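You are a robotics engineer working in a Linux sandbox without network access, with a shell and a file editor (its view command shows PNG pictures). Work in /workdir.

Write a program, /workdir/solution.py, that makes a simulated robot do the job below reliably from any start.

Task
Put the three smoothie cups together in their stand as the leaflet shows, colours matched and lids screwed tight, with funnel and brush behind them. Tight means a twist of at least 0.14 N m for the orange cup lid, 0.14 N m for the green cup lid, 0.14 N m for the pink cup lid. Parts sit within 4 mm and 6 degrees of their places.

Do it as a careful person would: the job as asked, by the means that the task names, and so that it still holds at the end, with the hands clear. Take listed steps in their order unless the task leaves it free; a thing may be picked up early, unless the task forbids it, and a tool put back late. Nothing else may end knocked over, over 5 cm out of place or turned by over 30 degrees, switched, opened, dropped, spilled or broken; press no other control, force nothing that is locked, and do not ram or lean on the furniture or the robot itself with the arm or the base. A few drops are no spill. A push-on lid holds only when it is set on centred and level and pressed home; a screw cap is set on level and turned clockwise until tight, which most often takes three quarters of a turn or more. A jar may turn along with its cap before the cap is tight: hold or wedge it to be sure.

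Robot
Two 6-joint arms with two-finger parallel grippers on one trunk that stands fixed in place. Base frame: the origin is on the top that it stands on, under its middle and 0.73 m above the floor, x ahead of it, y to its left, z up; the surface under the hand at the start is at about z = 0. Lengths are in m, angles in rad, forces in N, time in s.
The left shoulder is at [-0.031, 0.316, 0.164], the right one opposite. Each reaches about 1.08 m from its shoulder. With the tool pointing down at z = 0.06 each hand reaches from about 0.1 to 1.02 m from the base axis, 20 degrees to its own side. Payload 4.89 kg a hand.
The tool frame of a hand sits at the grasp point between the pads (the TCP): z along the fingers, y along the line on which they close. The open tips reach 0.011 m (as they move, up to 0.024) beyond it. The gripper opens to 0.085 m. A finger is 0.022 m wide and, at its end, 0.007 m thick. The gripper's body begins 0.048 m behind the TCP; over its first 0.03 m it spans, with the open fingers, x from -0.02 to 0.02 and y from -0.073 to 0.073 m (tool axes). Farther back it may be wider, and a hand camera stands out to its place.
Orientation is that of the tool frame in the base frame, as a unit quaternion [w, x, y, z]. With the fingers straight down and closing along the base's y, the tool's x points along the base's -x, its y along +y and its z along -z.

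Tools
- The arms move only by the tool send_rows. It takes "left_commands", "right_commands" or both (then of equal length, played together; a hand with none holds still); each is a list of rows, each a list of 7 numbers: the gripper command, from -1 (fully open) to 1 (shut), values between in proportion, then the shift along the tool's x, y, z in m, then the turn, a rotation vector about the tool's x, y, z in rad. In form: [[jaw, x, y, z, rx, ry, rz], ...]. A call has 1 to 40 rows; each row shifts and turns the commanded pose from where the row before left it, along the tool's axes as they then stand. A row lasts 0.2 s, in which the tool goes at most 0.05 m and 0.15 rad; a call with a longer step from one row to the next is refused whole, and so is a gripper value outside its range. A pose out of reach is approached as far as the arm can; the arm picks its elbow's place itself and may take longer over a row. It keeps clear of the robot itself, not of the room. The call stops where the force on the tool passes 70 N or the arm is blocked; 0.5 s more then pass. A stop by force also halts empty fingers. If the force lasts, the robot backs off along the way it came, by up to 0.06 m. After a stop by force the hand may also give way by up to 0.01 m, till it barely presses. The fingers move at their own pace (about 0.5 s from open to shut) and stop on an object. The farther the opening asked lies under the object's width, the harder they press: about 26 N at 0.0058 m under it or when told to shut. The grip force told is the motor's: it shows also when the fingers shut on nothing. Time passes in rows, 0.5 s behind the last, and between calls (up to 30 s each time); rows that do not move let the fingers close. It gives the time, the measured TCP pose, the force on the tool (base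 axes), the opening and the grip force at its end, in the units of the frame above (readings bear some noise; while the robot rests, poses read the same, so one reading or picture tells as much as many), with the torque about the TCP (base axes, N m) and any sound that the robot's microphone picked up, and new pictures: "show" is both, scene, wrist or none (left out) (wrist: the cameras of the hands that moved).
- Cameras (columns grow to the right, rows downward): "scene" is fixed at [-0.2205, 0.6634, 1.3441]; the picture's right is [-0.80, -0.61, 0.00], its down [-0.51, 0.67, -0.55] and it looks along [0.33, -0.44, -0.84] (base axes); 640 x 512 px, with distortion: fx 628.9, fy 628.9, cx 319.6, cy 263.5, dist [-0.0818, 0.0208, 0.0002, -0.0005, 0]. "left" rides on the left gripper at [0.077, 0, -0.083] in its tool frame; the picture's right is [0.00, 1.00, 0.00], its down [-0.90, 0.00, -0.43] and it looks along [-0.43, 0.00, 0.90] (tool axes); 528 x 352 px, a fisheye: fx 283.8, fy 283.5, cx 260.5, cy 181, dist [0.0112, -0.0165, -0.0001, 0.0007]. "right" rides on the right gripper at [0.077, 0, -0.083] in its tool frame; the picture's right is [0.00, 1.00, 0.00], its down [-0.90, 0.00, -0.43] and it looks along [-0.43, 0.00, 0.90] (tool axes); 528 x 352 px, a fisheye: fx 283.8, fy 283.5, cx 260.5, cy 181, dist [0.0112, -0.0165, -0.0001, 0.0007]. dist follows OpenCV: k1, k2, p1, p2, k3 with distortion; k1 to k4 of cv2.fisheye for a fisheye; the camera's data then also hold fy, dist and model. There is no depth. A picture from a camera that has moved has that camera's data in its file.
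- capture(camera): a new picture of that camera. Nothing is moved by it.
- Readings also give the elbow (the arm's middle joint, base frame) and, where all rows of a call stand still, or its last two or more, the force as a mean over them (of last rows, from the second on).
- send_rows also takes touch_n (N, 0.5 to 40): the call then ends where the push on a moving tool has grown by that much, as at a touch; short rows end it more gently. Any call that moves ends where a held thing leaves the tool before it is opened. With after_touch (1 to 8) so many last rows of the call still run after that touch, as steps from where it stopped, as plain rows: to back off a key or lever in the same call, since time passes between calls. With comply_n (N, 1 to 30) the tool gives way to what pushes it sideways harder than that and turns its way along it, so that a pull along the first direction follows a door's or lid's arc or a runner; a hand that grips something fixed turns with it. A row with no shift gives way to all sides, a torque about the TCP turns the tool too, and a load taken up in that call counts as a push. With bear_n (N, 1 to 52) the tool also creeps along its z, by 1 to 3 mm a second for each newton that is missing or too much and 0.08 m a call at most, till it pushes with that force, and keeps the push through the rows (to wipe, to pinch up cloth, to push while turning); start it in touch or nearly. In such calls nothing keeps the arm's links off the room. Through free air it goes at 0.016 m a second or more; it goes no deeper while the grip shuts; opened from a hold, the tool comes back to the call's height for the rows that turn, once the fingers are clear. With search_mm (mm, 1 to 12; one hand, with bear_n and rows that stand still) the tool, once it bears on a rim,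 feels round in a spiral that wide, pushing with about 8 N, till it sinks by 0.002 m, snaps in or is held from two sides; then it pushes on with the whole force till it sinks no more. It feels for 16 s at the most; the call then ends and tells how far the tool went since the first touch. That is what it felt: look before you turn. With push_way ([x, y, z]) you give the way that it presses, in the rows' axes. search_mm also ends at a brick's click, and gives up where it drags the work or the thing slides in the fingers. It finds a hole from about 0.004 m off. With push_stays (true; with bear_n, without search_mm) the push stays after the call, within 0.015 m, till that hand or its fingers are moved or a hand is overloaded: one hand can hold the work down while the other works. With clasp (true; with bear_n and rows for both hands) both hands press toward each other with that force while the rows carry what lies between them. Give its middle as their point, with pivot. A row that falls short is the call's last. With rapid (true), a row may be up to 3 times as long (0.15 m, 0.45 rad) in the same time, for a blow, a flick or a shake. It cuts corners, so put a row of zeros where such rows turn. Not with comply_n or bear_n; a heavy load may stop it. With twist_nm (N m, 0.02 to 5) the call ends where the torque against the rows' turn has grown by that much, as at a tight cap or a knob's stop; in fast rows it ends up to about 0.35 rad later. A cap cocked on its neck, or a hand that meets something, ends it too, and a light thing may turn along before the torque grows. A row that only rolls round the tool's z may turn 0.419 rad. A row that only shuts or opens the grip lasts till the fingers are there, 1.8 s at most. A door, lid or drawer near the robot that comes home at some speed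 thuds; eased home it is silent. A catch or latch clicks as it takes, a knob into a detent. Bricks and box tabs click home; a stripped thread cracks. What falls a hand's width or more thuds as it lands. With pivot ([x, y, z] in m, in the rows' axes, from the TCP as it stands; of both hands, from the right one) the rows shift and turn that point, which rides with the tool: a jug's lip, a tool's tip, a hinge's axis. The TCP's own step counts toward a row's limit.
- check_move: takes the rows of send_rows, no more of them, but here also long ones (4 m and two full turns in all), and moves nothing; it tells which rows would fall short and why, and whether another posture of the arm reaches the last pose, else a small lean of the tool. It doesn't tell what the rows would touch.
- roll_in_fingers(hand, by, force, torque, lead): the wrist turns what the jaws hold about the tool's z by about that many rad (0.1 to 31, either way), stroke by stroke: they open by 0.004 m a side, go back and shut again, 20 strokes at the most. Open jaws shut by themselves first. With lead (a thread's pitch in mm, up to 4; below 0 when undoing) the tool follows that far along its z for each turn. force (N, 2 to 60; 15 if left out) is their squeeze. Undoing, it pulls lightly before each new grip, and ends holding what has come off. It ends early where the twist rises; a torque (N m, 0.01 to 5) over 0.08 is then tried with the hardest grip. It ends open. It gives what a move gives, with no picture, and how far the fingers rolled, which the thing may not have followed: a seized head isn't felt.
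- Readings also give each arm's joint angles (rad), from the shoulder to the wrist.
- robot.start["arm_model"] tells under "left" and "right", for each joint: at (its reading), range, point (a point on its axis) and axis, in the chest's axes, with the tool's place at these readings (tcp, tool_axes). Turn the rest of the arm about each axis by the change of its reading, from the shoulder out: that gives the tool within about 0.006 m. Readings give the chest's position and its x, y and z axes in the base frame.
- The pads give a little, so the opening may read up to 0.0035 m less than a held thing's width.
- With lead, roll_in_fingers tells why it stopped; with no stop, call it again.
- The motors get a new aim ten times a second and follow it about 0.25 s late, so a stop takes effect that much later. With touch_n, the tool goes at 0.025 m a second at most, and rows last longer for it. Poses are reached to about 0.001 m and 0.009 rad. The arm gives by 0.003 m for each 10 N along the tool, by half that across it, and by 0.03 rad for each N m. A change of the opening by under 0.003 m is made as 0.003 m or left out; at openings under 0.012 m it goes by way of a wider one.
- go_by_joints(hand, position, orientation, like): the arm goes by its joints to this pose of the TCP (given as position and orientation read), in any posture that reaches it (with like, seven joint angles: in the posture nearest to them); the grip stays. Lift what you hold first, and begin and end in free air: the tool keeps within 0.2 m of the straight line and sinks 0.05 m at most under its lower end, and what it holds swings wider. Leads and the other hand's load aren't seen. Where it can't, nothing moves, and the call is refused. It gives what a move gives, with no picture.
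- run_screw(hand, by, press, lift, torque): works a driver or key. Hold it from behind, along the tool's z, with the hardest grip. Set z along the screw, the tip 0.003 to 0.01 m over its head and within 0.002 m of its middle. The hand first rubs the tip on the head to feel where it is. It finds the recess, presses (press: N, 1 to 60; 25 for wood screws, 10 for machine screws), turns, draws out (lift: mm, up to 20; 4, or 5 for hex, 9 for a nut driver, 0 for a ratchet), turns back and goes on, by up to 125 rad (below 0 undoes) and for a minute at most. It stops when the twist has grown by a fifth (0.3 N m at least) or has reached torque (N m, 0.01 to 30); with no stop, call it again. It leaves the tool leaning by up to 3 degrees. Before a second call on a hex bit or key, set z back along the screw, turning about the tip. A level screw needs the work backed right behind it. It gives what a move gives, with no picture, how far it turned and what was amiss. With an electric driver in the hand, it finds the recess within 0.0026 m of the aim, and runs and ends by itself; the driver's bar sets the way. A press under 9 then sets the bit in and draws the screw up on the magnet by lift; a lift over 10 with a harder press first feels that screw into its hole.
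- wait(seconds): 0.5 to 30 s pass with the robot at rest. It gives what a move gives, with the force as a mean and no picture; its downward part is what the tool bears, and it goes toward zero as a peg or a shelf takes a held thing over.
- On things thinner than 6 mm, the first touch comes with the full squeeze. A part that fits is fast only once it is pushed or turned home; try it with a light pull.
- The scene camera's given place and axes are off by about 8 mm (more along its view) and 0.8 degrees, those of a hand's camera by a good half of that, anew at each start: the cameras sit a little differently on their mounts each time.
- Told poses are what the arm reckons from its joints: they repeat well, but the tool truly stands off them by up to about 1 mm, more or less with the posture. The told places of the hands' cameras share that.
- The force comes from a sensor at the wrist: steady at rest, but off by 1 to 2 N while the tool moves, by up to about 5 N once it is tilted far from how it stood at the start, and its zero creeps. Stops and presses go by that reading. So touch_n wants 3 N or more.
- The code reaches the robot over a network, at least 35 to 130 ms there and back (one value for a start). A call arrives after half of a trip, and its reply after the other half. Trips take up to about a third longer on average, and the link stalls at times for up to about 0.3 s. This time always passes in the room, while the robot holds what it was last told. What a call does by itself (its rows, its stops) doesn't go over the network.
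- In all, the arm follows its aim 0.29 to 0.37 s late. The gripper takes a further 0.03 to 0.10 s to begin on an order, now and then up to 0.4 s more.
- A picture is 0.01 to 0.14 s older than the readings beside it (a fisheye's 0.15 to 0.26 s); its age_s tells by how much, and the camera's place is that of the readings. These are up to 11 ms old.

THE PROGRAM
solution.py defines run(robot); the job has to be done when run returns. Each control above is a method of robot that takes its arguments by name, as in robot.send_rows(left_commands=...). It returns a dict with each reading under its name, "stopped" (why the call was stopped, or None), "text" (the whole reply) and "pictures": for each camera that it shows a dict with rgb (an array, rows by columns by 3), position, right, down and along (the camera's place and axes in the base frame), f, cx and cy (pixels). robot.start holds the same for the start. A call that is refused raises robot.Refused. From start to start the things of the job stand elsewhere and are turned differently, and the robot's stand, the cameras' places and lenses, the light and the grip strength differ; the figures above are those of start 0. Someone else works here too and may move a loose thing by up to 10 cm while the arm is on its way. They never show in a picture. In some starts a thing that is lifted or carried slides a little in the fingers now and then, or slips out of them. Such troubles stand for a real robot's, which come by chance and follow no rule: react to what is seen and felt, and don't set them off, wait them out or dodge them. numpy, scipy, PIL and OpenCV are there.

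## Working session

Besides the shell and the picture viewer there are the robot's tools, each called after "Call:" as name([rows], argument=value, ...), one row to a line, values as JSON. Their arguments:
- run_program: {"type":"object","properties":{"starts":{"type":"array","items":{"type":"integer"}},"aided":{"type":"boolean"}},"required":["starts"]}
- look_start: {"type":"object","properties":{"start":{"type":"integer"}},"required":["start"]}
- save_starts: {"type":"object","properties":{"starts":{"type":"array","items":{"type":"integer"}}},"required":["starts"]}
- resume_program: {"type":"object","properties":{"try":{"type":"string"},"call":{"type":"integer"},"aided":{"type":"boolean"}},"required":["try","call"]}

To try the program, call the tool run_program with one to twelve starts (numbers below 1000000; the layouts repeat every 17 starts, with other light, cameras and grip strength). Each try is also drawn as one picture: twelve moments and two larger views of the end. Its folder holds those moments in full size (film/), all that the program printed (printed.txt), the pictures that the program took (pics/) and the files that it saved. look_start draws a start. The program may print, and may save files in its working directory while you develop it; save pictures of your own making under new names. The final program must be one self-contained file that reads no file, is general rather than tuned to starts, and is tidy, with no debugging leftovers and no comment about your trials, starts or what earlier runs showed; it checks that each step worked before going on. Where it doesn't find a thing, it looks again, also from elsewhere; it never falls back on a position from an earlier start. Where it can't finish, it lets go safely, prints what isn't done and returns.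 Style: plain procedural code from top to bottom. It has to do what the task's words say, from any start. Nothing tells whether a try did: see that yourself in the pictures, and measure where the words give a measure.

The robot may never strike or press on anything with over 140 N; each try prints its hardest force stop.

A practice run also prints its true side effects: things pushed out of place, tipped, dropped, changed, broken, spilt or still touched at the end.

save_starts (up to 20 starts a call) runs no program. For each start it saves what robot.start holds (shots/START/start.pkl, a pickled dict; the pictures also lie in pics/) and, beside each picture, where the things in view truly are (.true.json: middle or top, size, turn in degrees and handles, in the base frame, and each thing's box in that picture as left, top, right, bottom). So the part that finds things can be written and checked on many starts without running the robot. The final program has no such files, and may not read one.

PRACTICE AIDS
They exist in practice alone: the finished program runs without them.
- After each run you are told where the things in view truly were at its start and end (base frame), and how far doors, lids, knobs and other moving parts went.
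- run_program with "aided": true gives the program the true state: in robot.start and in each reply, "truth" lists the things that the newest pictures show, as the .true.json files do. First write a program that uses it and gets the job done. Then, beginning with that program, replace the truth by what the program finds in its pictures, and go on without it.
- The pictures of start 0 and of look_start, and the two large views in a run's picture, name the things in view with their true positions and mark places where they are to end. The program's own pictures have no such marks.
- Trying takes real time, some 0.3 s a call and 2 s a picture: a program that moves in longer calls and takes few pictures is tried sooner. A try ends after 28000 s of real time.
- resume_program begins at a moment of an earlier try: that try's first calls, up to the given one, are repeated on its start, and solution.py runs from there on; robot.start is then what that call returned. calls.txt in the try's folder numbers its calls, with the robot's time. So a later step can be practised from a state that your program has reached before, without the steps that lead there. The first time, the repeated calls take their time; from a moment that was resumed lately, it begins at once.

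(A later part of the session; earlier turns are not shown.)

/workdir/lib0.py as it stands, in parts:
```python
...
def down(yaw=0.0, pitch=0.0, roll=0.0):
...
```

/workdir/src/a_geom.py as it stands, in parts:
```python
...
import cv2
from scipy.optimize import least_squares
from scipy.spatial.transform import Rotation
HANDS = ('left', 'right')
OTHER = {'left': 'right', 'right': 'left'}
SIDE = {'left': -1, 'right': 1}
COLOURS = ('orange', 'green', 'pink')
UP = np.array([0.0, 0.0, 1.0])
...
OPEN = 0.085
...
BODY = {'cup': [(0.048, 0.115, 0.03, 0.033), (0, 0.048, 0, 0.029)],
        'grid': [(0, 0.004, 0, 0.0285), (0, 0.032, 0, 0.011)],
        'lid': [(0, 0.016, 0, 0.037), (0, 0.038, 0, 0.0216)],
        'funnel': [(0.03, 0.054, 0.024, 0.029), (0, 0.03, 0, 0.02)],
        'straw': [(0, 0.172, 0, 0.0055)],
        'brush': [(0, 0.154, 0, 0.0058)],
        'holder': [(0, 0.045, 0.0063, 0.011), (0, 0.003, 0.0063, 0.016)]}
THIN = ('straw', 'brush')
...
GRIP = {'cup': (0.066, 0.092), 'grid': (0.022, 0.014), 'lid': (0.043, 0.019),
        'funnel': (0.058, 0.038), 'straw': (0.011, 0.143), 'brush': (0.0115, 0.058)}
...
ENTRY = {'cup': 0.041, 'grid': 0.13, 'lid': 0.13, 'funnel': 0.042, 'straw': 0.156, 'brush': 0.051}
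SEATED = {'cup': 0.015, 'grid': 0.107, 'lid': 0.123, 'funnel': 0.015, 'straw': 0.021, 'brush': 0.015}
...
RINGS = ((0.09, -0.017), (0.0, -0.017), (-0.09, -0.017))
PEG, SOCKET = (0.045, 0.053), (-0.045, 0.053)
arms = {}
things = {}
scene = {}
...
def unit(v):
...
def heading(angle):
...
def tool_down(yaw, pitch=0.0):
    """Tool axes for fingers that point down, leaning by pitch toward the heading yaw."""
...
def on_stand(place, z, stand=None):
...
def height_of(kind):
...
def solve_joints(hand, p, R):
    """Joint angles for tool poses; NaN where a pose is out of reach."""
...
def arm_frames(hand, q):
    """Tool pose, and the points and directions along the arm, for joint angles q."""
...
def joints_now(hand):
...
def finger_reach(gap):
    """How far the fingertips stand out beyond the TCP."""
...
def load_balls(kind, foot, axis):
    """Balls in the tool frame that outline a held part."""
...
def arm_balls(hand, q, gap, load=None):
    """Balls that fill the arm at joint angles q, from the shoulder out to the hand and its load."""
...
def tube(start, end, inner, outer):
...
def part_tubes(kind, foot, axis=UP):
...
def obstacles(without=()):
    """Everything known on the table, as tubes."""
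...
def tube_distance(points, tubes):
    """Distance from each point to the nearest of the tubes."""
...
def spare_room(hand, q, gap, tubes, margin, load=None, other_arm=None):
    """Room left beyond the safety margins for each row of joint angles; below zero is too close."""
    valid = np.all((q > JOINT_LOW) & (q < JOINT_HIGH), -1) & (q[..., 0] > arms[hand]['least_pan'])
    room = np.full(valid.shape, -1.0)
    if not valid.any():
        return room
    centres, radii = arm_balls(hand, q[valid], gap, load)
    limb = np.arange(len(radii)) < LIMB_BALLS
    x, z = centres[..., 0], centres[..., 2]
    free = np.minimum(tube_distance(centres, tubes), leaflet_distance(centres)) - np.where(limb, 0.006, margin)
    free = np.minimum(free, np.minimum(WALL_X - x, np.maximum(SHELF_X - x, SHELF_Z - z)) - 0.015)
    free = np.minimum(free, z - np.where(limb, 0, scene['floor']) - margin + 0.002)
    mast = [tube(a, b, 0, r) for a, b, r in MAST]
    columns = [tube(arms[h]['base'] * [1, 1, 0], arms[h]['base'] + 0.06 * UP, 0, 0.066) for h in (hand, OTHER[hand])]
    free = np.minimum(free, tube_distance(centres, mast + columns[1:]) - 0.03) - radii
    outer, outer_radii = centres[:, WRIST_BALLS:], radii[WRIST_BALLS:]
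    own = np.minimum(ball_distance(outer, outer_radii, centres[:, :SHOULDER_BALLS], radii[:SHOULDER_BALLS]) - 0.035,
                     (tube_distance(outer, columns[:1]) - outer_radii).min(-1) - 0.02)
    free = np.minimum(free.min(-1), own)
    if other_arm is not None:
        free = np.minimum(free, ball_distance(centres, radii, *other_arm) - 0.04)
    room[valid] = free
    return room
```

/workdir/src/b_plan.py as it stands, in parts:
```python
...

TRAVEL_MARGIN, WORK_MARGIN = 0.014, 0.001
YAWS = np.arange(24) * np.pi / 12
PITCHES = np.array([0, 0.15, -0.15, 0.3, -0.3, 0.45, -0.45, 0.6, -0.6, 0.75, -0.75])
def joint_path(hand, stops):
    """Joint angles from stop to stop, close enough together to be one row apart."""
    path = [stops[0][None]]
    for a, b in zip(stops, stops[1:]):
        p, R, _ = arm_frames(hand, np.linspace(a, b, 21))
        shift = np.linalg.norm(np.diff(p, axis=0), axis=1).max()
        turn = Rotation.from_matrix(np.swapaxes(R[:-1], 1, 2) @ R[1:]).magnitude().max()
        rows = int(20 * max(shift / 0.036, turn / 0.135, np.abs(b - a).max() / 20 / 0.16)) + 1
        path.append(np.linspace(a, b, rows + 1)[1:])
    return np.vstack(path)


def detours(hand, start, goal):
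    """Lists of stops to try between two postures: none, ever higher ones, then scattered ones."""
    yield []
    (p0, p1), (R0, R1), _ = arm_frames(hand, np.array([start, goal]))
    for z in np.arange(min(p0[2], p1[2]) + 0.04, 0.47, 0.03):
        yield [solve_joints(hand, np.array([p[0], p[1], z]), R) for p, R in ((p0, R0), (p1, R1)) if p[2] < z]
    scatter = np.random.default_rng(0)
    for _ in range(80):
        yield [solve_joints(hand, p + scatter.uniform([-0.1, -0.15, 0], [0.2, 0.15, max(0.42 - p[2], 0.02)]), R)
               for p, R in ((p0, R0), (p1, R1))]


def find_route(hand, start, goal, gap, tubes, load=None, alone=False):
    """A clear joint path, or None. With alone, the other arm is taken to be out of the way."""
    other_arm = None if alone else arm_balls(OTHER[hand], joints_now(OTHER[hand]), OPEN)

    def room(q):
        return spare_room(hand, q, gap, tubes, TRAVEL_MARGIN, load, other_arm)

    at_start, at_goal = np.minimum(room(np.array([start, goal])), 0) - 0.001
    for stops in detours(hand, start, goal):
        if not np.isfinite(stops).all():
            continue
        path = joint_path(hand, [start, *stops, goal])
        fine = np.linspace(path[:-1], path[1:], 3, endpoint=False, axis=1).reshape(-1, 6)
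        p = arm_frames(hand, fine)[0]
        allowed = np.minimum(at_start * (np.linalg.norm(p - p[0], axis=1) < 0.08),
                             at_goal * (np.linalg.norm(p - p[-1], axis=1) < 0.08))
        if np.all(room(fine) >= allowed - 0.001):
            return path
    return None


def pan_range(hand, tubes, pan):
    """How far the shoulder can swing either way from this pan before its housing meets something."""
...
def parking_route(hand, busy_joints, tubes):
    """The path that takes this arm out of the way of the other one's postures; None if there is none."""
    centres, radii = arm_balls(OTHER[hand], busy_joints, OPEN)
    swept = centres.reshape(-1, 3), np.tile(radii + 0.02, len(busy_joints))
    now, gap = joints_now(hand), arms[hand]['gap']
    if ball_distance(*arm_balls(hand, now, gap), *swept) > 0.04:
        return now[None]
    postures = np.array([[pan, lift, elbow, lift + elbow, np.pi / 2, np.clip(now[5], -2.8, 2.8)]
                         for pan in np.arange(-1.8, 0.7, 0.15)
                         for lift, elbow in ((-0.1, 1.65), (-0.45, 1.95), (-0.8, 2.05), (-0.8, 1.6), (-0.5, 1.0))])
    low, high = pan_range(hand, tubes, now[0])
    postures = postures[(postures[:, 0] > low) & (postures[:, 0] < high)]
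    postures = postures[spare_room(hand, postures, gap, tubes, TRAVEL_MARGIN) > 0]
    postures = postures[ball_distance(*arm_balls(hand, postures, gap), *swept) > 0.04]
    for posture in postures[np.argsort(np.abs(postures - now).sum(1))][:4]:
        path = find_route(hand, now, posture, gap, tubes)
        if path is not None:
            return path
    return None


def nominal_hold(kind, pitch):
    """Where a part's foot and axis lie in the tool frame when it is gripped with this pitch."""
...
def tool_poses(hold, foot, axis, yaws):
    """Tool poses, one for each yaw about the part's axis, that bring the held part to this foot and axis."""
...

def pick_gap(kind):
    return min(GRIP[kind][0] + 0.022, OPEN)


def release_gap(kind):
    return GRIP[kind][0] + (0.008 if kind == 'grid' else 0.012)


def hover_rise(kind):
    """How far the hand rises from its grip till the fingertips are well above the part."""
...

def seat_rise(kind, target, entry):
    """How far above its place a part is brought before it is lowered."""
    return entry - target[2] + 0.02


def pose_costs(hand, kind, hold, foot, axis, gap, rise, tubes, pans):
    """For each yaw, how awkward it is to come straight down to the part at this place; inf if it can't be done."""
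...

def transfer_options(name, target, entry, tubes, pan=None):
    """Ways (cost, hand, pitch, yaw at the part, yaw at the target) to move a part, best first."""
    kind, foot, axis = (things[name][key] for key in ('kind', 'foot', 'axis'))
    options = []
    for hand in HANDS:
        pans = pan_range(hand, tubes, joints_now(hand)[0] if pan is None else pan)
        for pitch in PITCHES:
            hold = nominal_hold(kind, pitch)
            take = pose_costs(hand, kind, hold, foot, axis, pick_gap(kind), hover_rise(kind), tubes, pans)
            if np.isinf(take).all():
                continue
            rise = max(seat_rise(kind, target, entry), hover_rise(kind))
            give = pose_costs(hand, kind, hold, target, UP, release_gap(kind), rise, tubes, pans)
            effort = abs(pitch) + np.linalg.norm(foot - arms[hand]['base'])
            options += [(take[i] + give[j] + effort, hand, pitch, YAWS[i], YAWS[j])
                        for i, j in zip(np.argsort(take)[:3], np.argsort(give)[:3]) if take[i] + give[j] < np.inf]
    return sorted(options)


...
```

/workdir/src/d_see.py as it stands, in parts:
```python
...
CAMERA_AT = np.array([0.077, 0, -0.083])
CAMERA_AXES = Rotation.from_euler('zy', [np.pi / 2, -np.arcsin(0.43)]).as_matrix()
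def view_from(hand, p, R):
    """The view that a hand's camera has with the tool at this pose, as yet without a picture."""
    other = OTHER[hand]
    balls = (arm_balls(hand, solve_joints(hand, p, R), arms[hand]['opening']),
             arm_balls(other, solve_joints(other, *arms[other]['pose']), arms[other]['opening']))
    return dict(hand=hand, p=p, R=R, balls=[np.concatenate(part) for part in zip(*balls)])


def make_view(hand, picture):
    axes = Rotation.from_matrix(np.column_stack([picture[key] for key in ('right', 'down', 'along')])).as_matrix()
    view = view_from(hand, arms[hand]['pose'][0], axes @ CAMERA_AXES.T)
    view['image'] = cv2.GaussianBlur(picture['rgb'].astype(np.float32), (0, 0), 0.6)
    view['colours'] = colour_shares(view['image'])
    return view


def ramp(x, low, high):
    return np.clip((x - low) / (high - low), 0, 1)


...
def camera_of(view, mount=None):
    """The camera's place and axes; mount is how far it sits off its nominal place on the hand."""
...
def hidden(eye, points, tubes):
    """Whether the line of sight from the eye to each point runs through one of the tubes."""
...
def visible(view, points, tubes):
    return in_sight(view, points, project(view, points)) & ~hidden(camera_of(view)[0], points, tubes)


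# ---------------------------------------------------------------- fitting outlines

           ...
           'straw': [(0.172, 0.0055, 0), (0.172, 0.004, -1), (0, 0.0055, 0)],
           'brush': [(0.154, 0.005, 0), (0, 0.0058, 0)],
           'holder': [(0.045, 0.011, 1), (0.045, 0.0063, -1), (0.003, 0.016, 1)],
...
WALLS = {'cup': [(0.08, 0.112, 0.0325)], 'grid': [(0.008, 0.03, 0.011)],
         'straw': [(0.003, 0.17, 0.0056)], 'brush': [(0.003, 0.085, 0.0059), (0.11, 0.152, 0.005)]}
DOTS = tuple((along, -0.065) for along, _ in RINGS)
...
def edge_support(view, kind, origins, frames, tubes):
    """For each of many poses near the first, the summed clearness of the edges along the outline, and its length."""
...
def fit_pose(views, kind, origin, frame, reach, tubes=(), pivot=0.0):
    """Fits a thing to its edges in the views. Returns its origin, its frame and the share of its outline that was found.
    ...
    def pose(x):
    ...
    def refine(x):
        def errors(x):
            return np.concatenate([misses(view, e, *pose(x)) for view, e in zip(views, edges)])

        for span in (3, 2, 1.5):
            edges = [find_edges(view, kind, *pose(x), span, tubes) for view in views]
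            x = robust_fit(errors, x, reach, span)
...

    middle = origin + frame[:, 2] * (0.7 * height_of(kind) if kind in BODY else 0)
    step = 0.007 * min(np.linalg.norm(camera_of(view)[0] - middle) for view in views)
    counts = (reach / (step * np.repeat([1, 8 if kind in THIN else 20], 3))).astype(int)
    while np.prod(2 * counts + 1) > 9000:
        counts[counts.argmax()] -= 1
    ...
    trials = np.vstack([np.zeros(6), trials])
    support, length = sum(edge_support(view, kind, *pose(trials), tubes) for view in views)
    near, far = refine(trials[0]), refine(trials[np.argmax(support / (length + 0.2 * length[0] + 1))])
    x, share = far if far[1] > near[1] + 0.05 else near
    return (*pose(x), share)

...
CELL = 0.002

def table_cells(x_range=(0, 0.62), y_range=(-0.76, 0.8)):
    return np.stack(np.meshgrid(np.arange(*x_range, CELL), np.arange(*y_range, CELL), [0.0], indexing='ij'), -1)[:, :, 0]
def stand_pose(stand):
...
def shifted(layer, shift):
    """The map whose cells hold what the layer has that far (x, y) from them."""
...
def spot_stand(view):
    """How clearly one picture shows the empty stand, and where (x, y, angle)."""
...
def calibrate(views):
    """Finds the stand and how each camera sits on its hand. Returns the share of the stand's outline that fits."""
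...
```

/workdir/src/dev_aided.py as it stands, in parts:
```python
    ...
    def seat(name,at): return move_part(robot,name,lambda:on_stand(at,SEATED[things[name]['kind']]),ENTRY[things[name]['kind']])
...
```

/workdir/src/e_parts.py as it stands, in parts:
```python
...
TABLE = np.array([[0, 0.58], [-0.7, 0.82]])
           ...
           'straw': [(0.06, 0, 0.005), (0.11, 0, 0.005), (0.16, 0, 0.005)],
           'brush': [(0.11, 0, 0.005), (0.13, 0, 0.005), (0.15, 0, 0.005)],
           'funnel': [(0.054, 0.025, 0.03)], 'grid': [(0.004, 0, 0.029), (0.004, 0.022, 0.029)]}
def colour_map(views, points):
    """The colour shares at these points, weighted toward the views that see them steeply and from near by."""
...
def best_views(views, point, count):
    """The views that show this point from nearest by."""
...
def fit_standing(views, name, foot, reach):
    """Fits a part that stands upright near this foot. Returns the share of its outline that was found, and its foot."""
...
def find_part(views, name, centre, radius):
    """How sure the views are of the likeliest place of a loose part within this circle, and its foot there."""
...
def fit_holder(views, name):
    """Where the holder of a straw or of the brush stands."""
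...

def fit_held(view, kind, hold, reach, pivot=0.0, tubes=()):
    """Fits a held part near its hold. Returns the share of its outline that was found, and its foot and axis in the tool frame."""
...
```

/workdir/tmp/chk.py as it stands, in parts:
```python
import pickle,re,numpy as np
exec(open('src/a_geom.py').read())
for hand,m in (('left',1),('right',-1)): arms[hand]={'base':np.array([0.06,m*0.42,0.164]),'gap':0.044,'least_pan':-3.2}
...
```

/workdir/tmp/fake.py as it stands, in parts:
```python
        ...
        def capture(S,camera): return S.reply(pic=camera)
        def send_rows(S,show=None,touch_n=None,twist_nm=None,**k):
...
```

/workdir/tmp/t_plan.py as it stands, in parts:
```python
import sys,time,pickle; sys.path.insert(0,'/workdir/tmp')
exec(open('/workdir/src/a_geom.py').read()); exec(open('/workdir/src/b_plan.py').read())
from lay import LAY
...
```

```bash
cd /workdir && mkdir -p old && cp src/*.py old/ && python - <<'E'
s=open('src/a_geom.py').read()
s=s.replace("'brush': [(0, 0.154, 0, 0.0058)],","'brush': [(0, 0.09, 0, 0.0058), (0.114, 0.154, 0, 0.005)],")
s=s.replace("""    free = np.minimum(free, tube_distance(centres, mast + columns[1:]) - 0.03) - radii
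""","""    flange = tube(arms[hand]['base'] * [1, 1, 0], arms[hand]['base'] * [1, 1, 0.5], 0, 0.08)
    free = np.minimum(free, tube_distance(centres, mast + columns[1:]) - 0.03) - radii
""")
s=s.replace("(tube_distance(outer, columns[:1]) - outer_radii)","(tube_distance(outer, [columns[0], flange]) - outer_radii)")
open('src/a_geom.py','w').write(s)

s=open('src/d_see.py').read()
s=s.replace("'brush': [(0.154, 0.005, 0), (0, 0.0058, 0)],","'brush': [(0.154, 0.005, 0), (0.1142, 0.005, 1), (0, 0.0058, 0)],")
s=s.replace("(0.11, 0.152, 0.005)]}","(0.116, 0.152, 0.005)]}")
s=s.replace("""    middle = origin + frame[:, 2] * (0.7 * height_of(kind) if kind in BODY else 0)
    step = 0.007 * min(np.linalg.norm(camera_of(view)[0] - middle) for view in views)
    counts = (reach / (step * np.repeat([1, 8 if kind in THIN else 20], 3))).astype(int)""",
"""    height, length = (0, 0.13) if kind == 'stand' else (height_of(kind), max(height_of(kind), 0.05))
    step = 0.007 * min(np.linalg.norm(camera_of(view)[0] - origin - 0.7 * height * frame[:, 2]) for view in views)
    counts = (reach * np.repeat([1, length], 3) / step).astype(int)""")
s=s.replace("""    support, length = sum(edge_support(view, kind, *pose(trials), tubes) for view in views)
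    near, far = refine(trials[0]), refine(trials[np.argmax(support / (length + 0.2 * length[0] + 1))])""",
"""    support, seen = sum(edge_support(view, kind, *pose(trials), tubes) for view in views)
    near, far = refine(trials[0]), refine(trials[np.argmax(support / (seen + 0.2 * seen[0] + 1))])""")
s=s.replace("""    return dict(hand=hand, p=p, R=R, balls=[np.concatenate(part) for part in zip(*balls)])""",
"""    load = []
    if arms[hand]['load']:
        kind, (foot, axis) = arms[hand]['load']
        load = part_tubes(kind, p + R @ foot, R @ axis)
    return dict(hand=hand, p=p, R=R, balls=[np.concatenate(part) for part in zip(*balls)], load=load)""")
s=s.replace("~hidden(camera_of(view)[0], points, tubes)\n\n\n# ----","~hidden(camera_of(view)[0], points, [*tubes, *view['load']])\n\n\n# ----")
s=s.replace("def table_cells(x_range=(0, 0.62), y_range=(-0.76, 0.8)):","def table_cells(x_range, y_range):")
open('src/d_see.py','w').write(s)

s=open('src/e_parts.py').read()
s=s.replace("'brush': [(0.11, 0, 0.005), (0.13, 0, 0.005), (0.15, 0, 0.005)],","'brush': [(0.12, 0, 0.005), (0.135, 0, 0.005), (0.15, 0, 0.005)],")
a=s.index('def fit_held')
s=s[:a]+'''def fit_held(views, kind, hold, reach, pivot=0.0, tubes=()):
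    """Fits a held part near its hold. Returns the share of its outline that was found, and the hold that fits."""
    p, R = views[-1]['p'], views[-1]['R']
    views = [dict(views[-1], image=view['image'], load=[]) for view in views]
    ahead = unit(np.cross([0, 1, 0], hold[1]))
    frame = np.column_stack([ahead, np.cross(hold[1], ahead), hold[1]])
    foot, frame, share = fit_pose(views, kind, p + R @ hold[0], R @ frame, reach, tubes, pivot)
    return share, (R.T @ (foot - p), R.T @ frame[:, 2])


def gripped_hold(view, name):
    """The hold on a part that has just been gripped where it stands."""
    kind, hold = things[name]['kind'], (view['R'].T @ (things[name]['foot'] - view['p']), view['R'].T @ UP)
    reach = [0, 0, 0, 0.025, 0.025, 0] if kind in THIN else [0.004, 0.004, 0, 0, 0, 0]
    share, fitted = fit_held([view], kind, hold, reach, 0, obstacles([name]))
    return fitted if share > 0.4 else hold


def carried_hold(views, kind, hold):
    """The hold as the views show it: as it was, unless a slide and tilt between the pads fit clearly better."""
    pivot = ((finger_reach(GRIP[kind][0]) - 0.011) * UP - hold[0]) @ hold[1]
    kept = fit_held(views, kind, hold, [0.0005, 0.0005, 0, 0, 0.01, 0], pivot)
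    slid = fit_held(views, kind, kept[1], [0 if kind in THIN else 0.003, 0.0003, 0.015, 0, 0.16, 0], pivot)
    return slid[1] if slid[0] > kept[0] + 0.1 else kept[1]


def move_stand(stand):
    """Gives the stand a new pose; what is seated in it goes along."""
    (old_origin, old_frame), (origin, frame) = stand_pose(scene['stand']), stand_pose(stand)
    for thing in things.values():
        if thing['seated']:
            thing['foot'] = origin + frame @ old_frame.T @ (thing['foot'] - old_origin)
    scene['stand'] = stand


def refit_stand(views):
    """Fits the stand where it was, or else wherever the last view shows it. Returns whether it was found."""
    before = scene['stand']
    for anywhere in (False, True):
        move_stand(spot_stand(views[-1])[1] if anywhere else before)
        reach = [0.012, 0.012, 0, 0, 0, 0.06]
        origin, frame, share = fit_pose(views, 'stand', *stand_pose(scene['stand']), reach, obstacles(['stand']))
        if share > (0.5 if anywhere else 0.38):
            move_stand(np.array([origin[0], origin[1], np.arctan2(frame[1, 0], frame[0, 0])]))
            return True
    move_stand(before)
    return False


def refit_seated(views, name):
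    """Fits a part in its seat. Returns whether it is there."""
    share, foot = fit_standing(views, name, things[name]['foot'], 0.004)
    if share > 0.45:
        things[name]['foot'] = foot
    return share > 0.45


def find_leaflet(views):
    """Narrows the room kept free for the leaflet down to where the front edge of its white foot is seen."""
    cells = table_cells((0.3, 0.66), (-0.6, 0.7))
    white = colour_map(views, cells)[..., 3]
    edge = cv2.blur(shifted(white, (0.02, 0)) - shifted(white, (-0.02, 0)), (int(0.42 / CELL), int(0.04 / CELL)))
    x, y, _ = cells.reshape(-1, 3)[edge.argmax()]
    if edge.max() > 0.5:
        scene['leaflet'] = x - 0.01, y, 0.225


def ring_colours(views):
    """The colour that each ring of the stand is marked with."""
    shares = colour_map(views, np.array([[on_stand(at, 0.015) for at in DOTS]]))[0, :, :3]
    return [COLOURS[i] for i in linear_sum_assignment(-shares)[1]]
'''
open('src/e_parts.py','w').write(s)

s=open('src/a_geom.py').read()
s=s.replace("import least_squares","import least_squares, linear_sum_assignment")
open('src/a_geom.py','w').write(s)

s=open('src/b_plan.py').read()
s=s.replace("TRAVEL_MARGIN, WORK_MARGIN = 0.014, 0.001\n","TRAVEL_MARGIN, WORK_MARGIN, CRUISE_Z = 0.014, 0.001, 0.25\n")
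s=s.replace("turn / 0.135","turn / 0.12")
s=s.replace('''    """Lists of stops to try between two postures: none, ever higher ones, then scattered ones."""
    yield []
    (p0, p1), (R0, R1), _ = arm_frames(hand, np.array([start, goal]))
    for z in np.arange(min(p0[2], p1[2]) + 0.04, 0.47, 0.03):
''','''    """Lists of stops to try between two postures: at various heights (a long way goes high), then scattered ones."""
    (p0, p1), (R0, R1), _ = arm_frames(hand, np.array([start, goal]))
    far = np.linalg.norm((p1 - p0)[:2]) > 0.12
    for z in sorted([0, *np.arange(min(p0[2], p1[2]) + 0.04, 0.47, 0.03)], key=lambda z: far and z < CRUISE_Z):
''')
s=s.replace('''def find_route(hand, start, goal, gap, tubes, load=None, alone=False):
    """A clear joint path, or None. With alone, the other arm is taken to be out of the way."""
    other_arm = None if alone else arm_balls(OTHER[hand], joints_now(OTHER[hand]), OPEN)
''','''def find_route(hand, start, goal, gap, tubes, load=None, other_arm=None):
    """A clear joint path, or None. Close to its ends it may be as tight as they are."""
''')
s=s.replace("path = find_route(hand, now, posture, gap, tubes)","path = find_route(hand, now, posture, gap, tubes, None, arm_balls(OTHER[hand], joints_now(OTHER[hand]), OPEN))")
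a=s.index('def pick_gap'); b=s.index('def release_gap')
s=s[:a]+'''def beside_base(foot):
    """The direction away from the arm's base that this place is close to; zero if it is close to neither."""
    ways = [(foot - arm['base']) * [1, 1, 0] for arm in arms.values()]
    return sum((unit(way) for way in ways if np.linalg.norm(way) < 0.14), np.zeros(3))


def pick_gap(kind, foot):
    """The opening with which a part is approached; wide open fingers stay farther from a base behind it."""
    return OPEN if beside_base(foot).any() else min(GRIP[kind][0] + 0.022, OPEN)


'''+s[b:]
s=s.replace("""def seat_rise(kind, target, entry):
    \"\"\"How far above its place a part is brought before it is lowered.\"\"\"
    return entry - target[2] + 0.02


""","")
a=s.index('def transfer_options')
s=s[:a]+'''def transfer_options(name, target, depth, tubes, pan=None):
    """Ways (cost, hand, pitch, yaw at the part, yaw at the target) to move a part into a seat this deep, best first."""
    kind, foot, axis = (things[name][key] for key in ('kind', 'foot', 'axis'))
    options = []
    for hand in HANDS:
        pans = pan_range(hand, tubes, joints_now(hand)[0] if pan is None else pan)
        for pitch in PITCHES:
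            hold = nominal_hold(kind, pitch)
            take = pose_costs(hand, kind, hold, foot, axis, pick_gap(kind, foot), hover_rise(kind), tubes, pans)
            if np.isinf(take).all():
                continue
            rise = max(depth + 0.02, hover_rise(kind))
            give = pose_costs(hand, kind, hold, target, UP, release_gap(kind), rise, tubes, pans)
            effort = abs(pitch) + np.linalg.norm(foot - arms[hand]['base'])
            options += [(take[i] + give[j] + effort, hand, pitch, YAWS[i], YAWS[j])
                        for i, j in zip(np.argsort(take)[:3], np.argsort(give)[:3]) if take[i] + give[j] < np.inf]
    return sorted(options)


def first_lift(kind, foot):
    """How a part is lifted before it is carried off: out of its holder, or away from a base beside it."""
    away = beside_base(foot)
    return 0.06 * UP if kind in THIN else 0.03 * away + 0.012 * UP if away.any() else 0.03 * UP


def plan_transfer(name, target, depth, failed=()):
    """The best way to move a part for which there are clear paths, with the other arm's way aside."""
    kind, foot, axis = (things[name][key] for key in ('kind', 'foot', 'axis'))
    tubes = obstacles([name])
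    options = [option[1:] for option in transfer_options(name, target, depth, tubes)]
    for hand, pitch, take_yaw, give_yaw in sorted(options, key=failed.count)[:15]:
        hold = nominal_hold(kind, pitch)
        p, R = tool_poses(hold, foot, axis, take_yaw)
        hover, low, lifted = solve_joints(hand, np.array([p + hover_rise(kind) * UP, p, p + first_lift(kind, foot)]), R)
        p, R = tool_poses(hold, target, UP, give_yaw)
        above, seated = solve_joints(hand, np.array([p + (depth + 0.02) * UP, p]), R)
        approach = find_route(hand, joints_now(hand), hover, min(arms[hand]['gap'], pick_gap(kind, foot)), obstacles())
        if approach is None or not np.isfinite(lifted).all():
            continue
        carry = find_route(hand, lifted, above, GRIP[kind][0], tubes, load_balls(kind, *hold))
        if carry is None:
            continue
        aside = parking_route(OTHER[hand], np.vstack([approach[::2], carry[::2], hover, low, above, seated]), obstacles())
        if aside is not None:
            return (hand, pitch, take_yaw, give_yaw), aside
    return None, None
'''
open('src/b_plan.py','w').write(s)
E
git mv 2>/dev/null; mv src/c_move.py old/c_move_aided.py; mv src/dev_aided.py old/
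cat > src/f_move.py <<'E'


# ---------------------------------------------------------------- moving

def take_readings(reply):
    for hand in HANDS:
        w, x, y, z = reply[hand + '_orientation']
        arms[hand].update(pose=(np.array(reply[hand + '_position']), Rotation.from_quat([x, y, z, w]).as_matrix()),
                          opening=reply[hand + '_finger_gap'], force=np.array(reply[hand + '_force']))


def send(robot, hand, poses, **options):
    """Leads the tool through these poses, one row each. Returns whether it got to the last one."""
    arm = arms[hand]
    for first in range(0, len(poses), 40):
        chunk = [arm['aim'], *poses[first:first + 40]]
        rows = [[1 - 2 * arm['gap'] / OPEN, *(R0.T @ (p1 - p0)), *Rotation.from_matrix(R0.T @ R1).as_rotvec()]
                for (p0, R0), (p1, R1) in zip(chunk, chunk[1:])]
        reply = robot.send_rows(**{hand + '_commands': np.array(rows).tolist()}, **options)
        take_readings(reply)
        (p, R), (goal_p, goal_R) = arm['pose'], chunk[-1]
        miss = max(np.linalg.norm(p - goal_p), 0.35 * Rotation.from_matrix(R.T @ goal_R).magnitude())
        arm['stopped'] = bool(reply['stopped'])
        arm['aim'] = arm['pose'] if arm['stopped'] or miss > 0.004 else chunk[-1]
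        if arm['stopped'] or miss > 0.01:
            return False
    return True


def move_straight(robot, hand, p, R=None, step=0.025, **options):
    p0, R0 = arms[hand]['aim']
    turn = Rotation.from_matrix(R0.T @ (R0 if R is None else R)).as_rotvec()
    rows = int(max(np.linalg.norm(p - p0) / step, np.linalg.norm(turn) / 0.12)) + 1
    poses = [(p0 + t * (p - p0), R0 @ Rotation.from_rotvec(t * turn).as_matrix()) for t in np.arange(1, rows + 1) / rows]
    return send(robot, hand, poses, **options)


def move_by(robot, hand, shift, **options):
    return move_straight(robot, hand, arms[hand]['aim'][0] + shift, **options)


def follow(robot, hand, path):
    p, R, _ = arm_frames(hand, path[1:])
    return send(robot, hand, list(zip(p, R)))


def set_gap(robot, hand, gap):
    arms[hand]['gap'] = gap
    send(robot, hand, [arms[hand]['aim']] * 2)


def look(robot, hand, gap=None):
    """Sets the fingers, lets the hand come to rest and returns the view of its camera."""
    set_gap(robot, hand, arms[hand]['gap'] if gap is None else gap)
    arms[hand]['aim'] = arms[hand]['pose']
    return make_view(hand, robot.capture(camera=hand)['pictures'][hand])


def travel(robot, hand, goal):
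    """Takes the hand and its load to these joint angles, the other arm making way first. Returns whether it got there."""
    arm, tubes = arms[hand], obstacles()
    gap, load = arm['gap'], None
    if arm['load']:
        gap, load = arm['opening'], load_balls(arm['load'][0], *arm['load'][1])
    path = find_route(hand, joints_now(hand), goal, gap, tubes, load) if np.isfinite(goal).all() else None
    aside = None if path is None else parking_route(OTHER[hand], np.vstack([path[::2], goal]), tubes)
    return aside is not None and follow(robot, OTHER[hand], aside) and follow(robot, hand, path)


def look_from(robot, hand, p, R):
    """The view with the empty hand at this pose, in a list; an empty list if it can't go there."""
    goal = solve_joints(hand, p, R)
    if spare_room(hand, goal[None], OPEN, obstacles(), TRAVEL_MARGIN)[0] > 0 and travel(robot, hand, goal):
        return [look(robot, hand, OPEN)]
    return []


def look_at(robot, point, distance, hands=HANDS, yaw=None):
    """A view of this point from above, near this yaw if one is given, in a list; an empty list if there is none."""
    options, tubes = [], obstacles()
    for hand in hands:
        low, high = pan_range(hand, tubes, joints_now(hand)[0])
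        for pitch in (-0.45, -0.2, 0.05, -0.7):
            for more in (0, 0.05, 0.1):
                R = tool_down(YAWS, pitch + 0 * YAWS)
                p = point - R @ (CAMERA_AT + (distance + more) * CAMERA_AXES[:, 2])
                q = solve_joints(hand, p, R)
                cost = 0.1 * np.abs(q - joints_now(hand)).sum(1) + 5 * more + np.linalg.norm(point - arms[hand]['base'])
                cost += abs(pitch + 0.3) + (0 if yaw is None else 2 - 2 * np.cos(YAWS - yaw))
                clear = (spare_room(hand, q, OPEN, tubes, TRAVEL_MARGIN) > 0) & (q[:, 0] > low) & (q[:, 0] < high)
                options += [(cost[i], hand, p[i], R[i]) for i in np.flatnonzero(clear)]
    around = point + 0.03 * heading(YAWS[::4])
    for _, hand, p, R in sorted(options, key=lambda option: option[0])[:25]:
        if visible(view_from(hand, p, R), around, ()).all() and (views := look_from(robot, hand, p, R)):
            return views
    return []
E
cat > src/g_task.py <<'E'


# ---------------------------------------------------------------- finding the things

SURE = 0.27
LOOKOUTS = [np.array([x, y, 0.02]) for x in (0.12, 0.26, 0.4) for y in np.arange(-0.58, 0.75, 0.16)]


def spot_parts(views, names, centre, radius):
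    """Notes where the views show those of these parts whose place isn't known. Returns whether all are known now."""
    for name in names:
        thing = things[name]
        if thing['foot'] is None:
            sure, foot = find_part(views, name, centre, radius)
            if sure > SURE:
                thing['foot'] = foot
                if thing['kind'] in THIN:
                    thing['foot'] = thing['holder'] = fit_holder(best_views(views, foot + 0.1 * UP, 3) or views, name)
    return all(things[name]['foot'] is not None for name in names)


def look_for(robot, names, near, views=()):
    """Looks over the table, outward from this place, until these parts are found. Returns whether they were."""
    views = list(views)
    for point in [near * [1, 1, 0] + 0.02 * UP] + sorted(LOOKOUTS, key=lambda point: np.linalg.norm(point - near)):
        if all(things[name]['foot'] is not None for name in names):
            return True
        steep = [view for view in views if unit(camera_of(view)[0] - point)[2] > 0.92]
        if not best_views(steep, point, 1):
            new = look_at(robot, point, 0.34)
            views += new
            if new:
                spot_parts(views, names, point, 0.25)
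    return all(things[name]['foot'] is not None for name in names)


def survey(robot):
    """Finds the stand, the cameras' seats, the leaflet and the parts. Returns the rings' colours, or None.

    Until the tall things are known, the hands stay high and the shoulders don't swing over the trays.
    """
    scene.update(floor=0.18, leaflet=(0.44, 0.1, 0.4))
    for hand in HANDS:
        arms[hand]['least_pan'] = min(joints_now(hand)[0], 0) - 0.1
    views = []
    for hand, out in (('left', 1), ('right', -1)):
        for x, y, z, yaw, pitch in ((0.4, 0.24, 0.35, 0, -0.6), (0.36, 0.25, 0.36, 1.57, -0.2), (0.38, 0.2, 0.34, -1.3, -0.2)):
            views += look_from(robot, hand, np.array([x, out * y, z]), tool_down(out * yaw, pitch))
    for y in (0.1, -0.05, 0.25, -0.2, 0.4):
        if calibrate(views) > 0.5:
            break
        views += look_at(robot, np.array([0.3, y, 0.03]), 0.32)
    else:
        return None
    for hand, out in (('right', -1), ('left', 1)):
        for yaw in (-2.6, -0.7, 1.2):
            views += look_at(robot, on_stand((0, 0), 0.03), 0.28, [hand], out * yaw)
    if calibrate(views) < 0.5:
        return None
    find_leaflet(views)
    spot_parts(views, list(things), TABLE.mean(1), 1)
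    for hand in HANDS:
        arms[hand]['least_pan'] = -np.pi
    found = look_for(robot, list(things), on_stand((0, 0), 0), views)
    scene['floor'] = 0
    return ring_colours(views) if found else None


def confirm_part(view, name):
    """Refines a loose part's place from a view of it. Returns whether it still stands there."""
    thing = things[name]
    sure, foot = find_part([view], name, thing['foot'], 0.012)
    if sure > SURE:
        thing['foot'] = foot
        if thing['kind'] in THIN:
            thing['foot'] = thing['holder'] = fit_holder([view], name)
    return sure > SURE


def find_again(robot, name, near, views=()):
    """Searches for a part that isn't where it was thought to be. Returns whether it was found."""
    things[name].update(foot=None, seated=False)
    if views and spot_parts(views, [name], near, 0.13):
        return True
    scene['floor'] = 0.13
    found = look_for(robot, [name], near)
    scene['floor'] = 0
    return found


# ---------------------------------------------------------------- taking and placing

def holding(hand, kind):
    return abs(arms[hand]['opening'] - GRIP[kind][0]) < 0.004


def let_go(robot, hand, kind, gap):
    """Opens the fingers and raises them above the part."""
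    arms[hand]['load'] = None
    set_gap(robot, hand, gap)
    move_by(robot, hand, hover_rise(kind) * UP)


def take(robot, name, hand, pitch, yaw):
    """Picks a part up. Returns whether the hand holds it; if not, the part's place has been looked up anew."""
    thing, arm = things[name], arms[hand]
    kind, foot = thing['kind'], thing['foot']
    hold, gap, rise = nominal_hold(kind, pitch), pick_gap(kind, foot), hover_rise(kind)
    p, R = tool_poses(hold, foot, UP, yaw)
    arm['gap'] = min(arm['gap'], gap)
    if not travel(robot, hand, solve_joints(hand, p + rise * UP, R)):
        return False
    view = look(robot, hand, gap)
    if not confirm_part(view, name):
        find_again(robot, name, foot, [view])
        return False
    for other, neighbour in things.items():
        if other != name and not neighbour['seated'] and np.linalg.norm(neighbour['foot'] - foot) < 0.14:
            confirm_part(view, other)
    foot = thing['foot']
    p, R = tool_poses(hold, foot, UP, yaw)
    way_down = solve_joints(hand, p + np.linspace(0, rise, 4)[:, None] * UP, R)
    if spare_room(hand, way_down, gap, obstacles([name]), WORK_MARGIN).min() < 0:
        return False
    if move_straight(robot, hand, p + rise * UP, R) and move_straight(robot, hand, p, step=0.015):
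        view = look(robot, hand, 0)
        if holding(hand, kind):
            arm['load'] = kind, gripped_hold(view, name)
            move_by(robot, hand, first_lift(kind, foot))
            if holding(hand, kind) and not arm['stopped']:
                thing['foot'] = None
                return True
    let_go(robot, hand, kind, gap)
    find_again(robot, name, foot, [look(robot, hand)])
    return False


def seat_of(name):
    """Where a part's foot belongs: on its place in the stand, or on the part that it goes onto."""
    thing = things[name]
    below = things[thing['onto']]['foot'] if thing['onto'] else on_stand(thing['place'], 0)
    return np.array([below[0], below[1], SEATED[thing['kind']]])


def sight_seat(views, name):
    """Refines from these views where a part has to go. Returns whether they show its seat."""
    return refit_stand(views) and (not things[name]['onto'] or refit_seated(views, things[name]['onto']))


def view_seat(robot, name, hand, yaw):
    """Carries a part to where the camera sees its seat beside it, and returns that view; None if there is none."""
    kind, hold = arms[hand]['load']
    for back, aside in ((0.055, 0.055), (0.055, -0.055), (0.08, 0), (0.1, 0.06), (0.1, -0.06), (0.16, 0), (0.24, 0)):
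        centre = seat_of(name) * [1, 1, 0]
        p, R = tool_poses(hold, centre + 0.215 * UP - back * heading(yaw) + aside * heading(yaw + np.pi / 2), UP, yaw)
        goal = solve_joints(hand, p, R)
        if spare_room(hand, goal[None], GRIP[kind][0], obstacles(), TRAVEL_MARGIN, load_balls(kind, *hold))[0] < 0:
            continue
        if visible(view_from(hand, p, R), centre + ENTRY[kind] * UP + 0.033 * heading(YAWS), ()).mean() < 0.7:
            continue
        arrived = travel(robot, hand, goal)
        if not holding(hand, kind):
            return None
        if arrived:
            view = look(robot, hand)
            if sight_seat([view], name):
                return view
    return None


def lower(robot, hand, target, depth, yaw):
    """Lowers the held part into a seat this deep, feeling for the opening if it lands on the rim. Returns whether it is in."""
    arm = arms[hand]
    kind, hold = arm['load']
    p, R = tool_poses(hold, target, UP, yaw)
    move_straight(robot, hand, p + (depth + 0.008) * UP, R)
    for feel in (False, True):
        if feel:
            send(robot, hand, [arm['aim']] * 3, bear_n=6, search_mm=5, push_way=(-hold[1]).tolist())
            arm['aim'] = arm['pose']
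        move_by(robot, hand, min(p[2] - 0.006 - arm['aim'][0][2], -0.001) * UP, step=0.005, touch_n=5)
        if not holding(hand, kind):
            return False
        if arm['pose'][0][2] - p[2] < np.clip(depth / 2, 0.004, 0.016):
            return True
    move_by(robot, hand, (p[2] + depth + 0.02 - arm['aim'][0][2]) * UP)
    return False


def put_in_seat(robot, name, hand, yaw):
    """Brings the held part into its seat, looking anew if it doesn't go in. Returns whether it is in."""
    arm, kind = arms[hand], things[name]['kind']
    depth = ENTRY[kind] - SEATED[kind]
    for _ in range(3):
        first = view_seat(robot, name, hand, yaw)
        if not holding(hand, kind):
            return False
        views = [] if first is None else [first]
        if views:
            arm['load'] = kind, carried_hold(views, kind, arm['load'][1])
        p, R = tool_poses(arm['load'][1], seat_of(name), UP, yaw)
        arrived = travel(robot, hand, solve_joints(hand, p + (depth + 0.02) * UP, R))
        views.append(look(robot, hand))
        if not holding(hand, kind):
            return False
        if arrived and (sight_seat(views, name) or first is not None):
            arm['load'] = kind, carried_hold(views, kind, arm['load'][1])
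            if lower(robot, hand, seat_of(name), depth, yaw):
                return True
    return False


def set_down(robot, name, hand, foot, yaw):
    """Stands the held part at a free place, or back in its holder, and lets go."""
    arm, kind = arms[hand], things[name]['kind']
    depth = 0.045 if kind in THIN else 0
    p, R = tool_poses(arm['load'][1], foot, UP, yaw)
    if travel(robot, hand, solve_joints(hand, p + (depth + 0.02) * UP, R)):
        view = look(robot, hand)
        if holding(hand, kind):
            arm['load'] = kind, carried_hold([view], kind, arm['load'][1])
            lower(robot, hand, foot, depth, yaw)
    let_go(robot, hand, kind, release_gap(kind))


def move_part(robot, name, spot=None):
    """Moves a part into its seat, or else to this spot, and checks that it is there. Returns the hand that did it, or None."""
    thing, failed = things[name], []
    kind = thing['kind']
    for _ in range(6):
        home = thing['foot']
        if home is None:
            return None
        target, depth = (seat_of(name), ENTRY[kind] - SEATED[kind]) if spot is None else (spot, 0)
        way, aside = plan_transfer(name, target, depth, failed)
        if way is None:
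            return None
        hand, pitch, take_yaw, give_yaw = way
        follow(robot, OTHER[hand], aside)
        if not take(robot, name, hand, pitch, take_yaw):
            if thing['foot'] is not None and np.linalg.norm(thing['foot'] - home) < 0.003:
                failed.append(way)
            continue
        if spot is not None:
            set_down(robot, name, hand, spot, give_yaw)
            return hand if find_again(robot, name, spot, [look(robot, hand)]) else None
        if put_in_seat(robot, name, hand, give_yaw):
            let_go(robot, hand, kind, release_gap(kind))
            thing.update(foot=seat_of(name), seated=True)
            if check_seated(robot, name, [look(robot, hand)]):
                return hand
        elif holding(hand, kind):
            set_down(robot, name, hand, home, take_yaw)
            failed.append(way)
        else:
            let_go(robot, hand, kind, pick_gap(kind, home))
        find_again(robot, name, arms[hand]['pose'][0], [look(robot, hand)])
    return None


def check_seated(robot, name, views):
    """Whether these views, or else new ones from other sides, show a part in its seat."""
    for yaw in (None, 0.0, 2.1, -2.1):
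        if yaw is not None:
            views = look_at(robot, things[name]['foot'] + height_of(things[name]['kind']) * UP, 0.2, yaw=yaw)
        if views:
            refit_stand(views)
            if refit_seated(views, name):
                return True
    return False


def free_grids(robot, last_cup, spots):
    """Moves to one of these spots each grid that an arm could no longer get at with the last cup in the stand."""
    cup = part_tubes('cup', seat_of(last_cup))
    target, depth = on_stand(RINGS[1], SEATED['grid']), ENTRY['grid'] - SEATED['grid']

    def within_reach(name, foot):
        here, things[name]['foot'] = things[name]['foot'], foot
        options = transfer_options(name, target, depth, obstacles([name, last_cup]) + cup, pan=0.3)
        things[name]['foot'] = here
        return bool(options)

    for name in GRIDS:
        if not within_reach(name, things[name]['foot']):
            for spot in spots:
                if tube_distance(spot[None], obstacles())[0] > 0.04 and within_reach(name, spot) and move_part(robot, name, spot):
                    break


# ---------------------------------------------------------------- screwing

TWIST, PRESS, LEAD, LID_HOME = 0.22, 35, 0.004, 0.118


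def press(robot, hand, force, rest):
    """Moves the tool up or down until it bears down with about this force beyond the reading at rest."""
    for _ in range(5):
        missing = force - (arms[hand]['force'][2] - rest)
        if abs(missing) < 5:
            break
        move_by(robot, hand, -0.0003 * missing * UP, step=0.005)


def twist(robot, hand, angle, step):
    """Turns the tool clockwise, sinking with the thread, until the twist has grown. Returns how far it turned."""
    p, R = arms[hand]['aim']
    before = solve_joints(hand, *arms[hand]['pose'])[5]
    poses = [(p - a * LEAD / (2 * np.pi) * UP, R @ Rotation.from_rotvec(a * UP).as_matrix()) for a in np.arange(step, angle, step)]
    send(robot, hand, poses, twist_nm=TWIST)
    return SIDE[hand] * (solve_joints(hand, *arms[hand]['pose'])[5] - before)


def screw_lid(robot, name, hand):
    """Screws a lid tight, pressing it so that the cup doesn't turn along. Returns whether it is tight and down."""
    thing, arm = things[name], arms[hand]
    for _ in range(6):
        knob = thing['foot'] - tool_down(0.0) @ nominal_hold('lid', 0.0)[0] - 0.002 * UP
        goal = solve_joints(hand, knob + 0.035 * UP, tool_down(0.0))
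        goal[5] = -2.8 * SIDE[hand]
        if not travel(robot, hand, goal):
            return False
        before = thing['foot']
        sight_lid(look(robot, hand, 0.06), name)
        knob = knob + thing['foot'] - before
        move_straight(robot, hand, knob, arm_frames(hand, goal)[1], step=0.012)
        set_gap(robot, hand, 0)
        tight, rest = False, arm['force'][2]
        if holding(hand, 'lid'):
            press(robot, hand, PRESS, rest)
            turned = twist(robot, hand, 5.6, 0.149)
            while arm['stopped'] and turned < 5.1 and not tight:
                press(robot, hand, PRESS + 3, rest)
                more = twist(robot, hand, 0.54, 0.035)
                turned, tight = turned + more, arm['stopped'] and more < 0.2
            press(robot, hand, 0, rest)
        let_go(robot, hand, 'lid', 0.06)
        if sight_lid(look(robot, hand), name) and tight:
            return thing['foot'][2] < LID_HOME + 0.0025
    return False


def sight_lid(view, name):
    """Refines the place and the height of a lid on its cup. Returns whether it was seen there."""
    refit_stand([view])
    foot, _, share = fit_pose([view], 'lid', things[name]['foot'], np.eye(3), [0.004, 0.004, 0.005, 0, 0, 0], obstacles([name]))
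    if share > 0.45:
        things[name]['foot'] = foot
    return share > 0.45


# ---------------------------------------------------------------- the job

GRIDS = ('first grid', 'second grid', 'third grid')


def prepare(robot):
    """Sets up the arms and the list of parts, in the order in which they are best told apart."""
    for hand in HANDS:
        arms[hand] = dict(base=np.array(robot.start['chest position']) + robot.start['arm_model'][hand]['point'][0],
                          lens=robot.start['pictures'][hand], mount=np.zeros(6), gap=OPEN, load=None)
    take_readings(robot.start)
    for arm in arms.values():
        arm['aim'] = arm['pose']
    parts = [(f'{colour} {kind}', kind, colour) for kind in ('lid', 'straw', 'cup') for colour in COLOURS]
    parts += [('brush', 'brush', 'white'), ('funnel', 'funnel', 'white')] + [(name, 'grid', 'white') for name in GRIDS]
    for name, kind, colour in parts:
        things[name] = dict(kind=kind, colour=colour, foot=None, axis=UP, seated=False, place=None, onto=None, loose=kind == 'lid')


def assemble(robot, colours):
    """Follows the leaflet step by step, up to the first step that fails."""
    spots = [things[name]['foot'] for name in ('funnel', *(f'{colour} cup' for colour in colours))]
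    for name, place in (('funnel', PEG), ('brush', SOCKET)):
        things[name]['place'] = place
        if not move_part(robot, name):
            return
    for colour, ring in reversed(list(zip(colours, RINGS))):
        things[f'{colour} cup']['place'] = ring
        if ring == RINGS[0]:
            free_grids(robot, f'{colour} cup', spots)
        if not move_part(robot, f'{colour} cup'):
            return
    empty = [f'{colour} cup' for colour in colours]
    for name in GRIDS:
        for cup in empty:
            things[name]['onto'] = cup
            if move_part(robot, name):
                empty.remove(cup)
                break
        else:
            return
    for colour in colours:
        name = f'{colour} lid'
        things[name]['onto'] = f'{colour} cup'
        hand = move_part(robot, name)
        if not hand or not screw_lid(robot, name, hand):
            return
        things[name]['loose'] = False
    for colour in colours:
        things[f'{colour} straw']['onto'] = f'{colour} lid'
        if not move_part(robot, f'{colour} straw'):
            return


def run(robot):
    prepare(robot)
    colours = survey(robot)
    if colours:
        assemble(robot, colours)
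        views = look_at(robot, on_stand((0, 0), 0.12), 0.3)
        for name, thing in things.items():
            if thing['seated'] and thing['kind'] not in ('cup', 'grid'):
                thing['seated'] = check_seated(robot, name, views)
    undone = [f'{name} not in place' for name, thing in things.items() if not thing['seated']]
    undone += [f'{name} not tight' for name, thing in things.items() if thing['loose']]
    print('Not done: ' + ', '.join(undone) if undone else 'All parts are in place and the lids are tight.')
E
python - <<'E'
s=open('/workdir/src/d_see.py').read()
print(s[s.index('def make_view'):s.index('def ramp')])
E
```

```text
def make_view(hand, picture):
    axes = Rotation.from_matrix(np.column_stack([picture[key] for key in ('right', 'down', 'along')])).as_matrix()
    view = view_from(hand, arms[hand]['pose'][0], axes @ CAMERA_AXES.T)
    view['image'] = cv2.GaussianBlur(picture['rgb'].astype(np.float32), (0, 0), 0.6)
    view['colours'] = colour_shares(view['image'])
    return view
```

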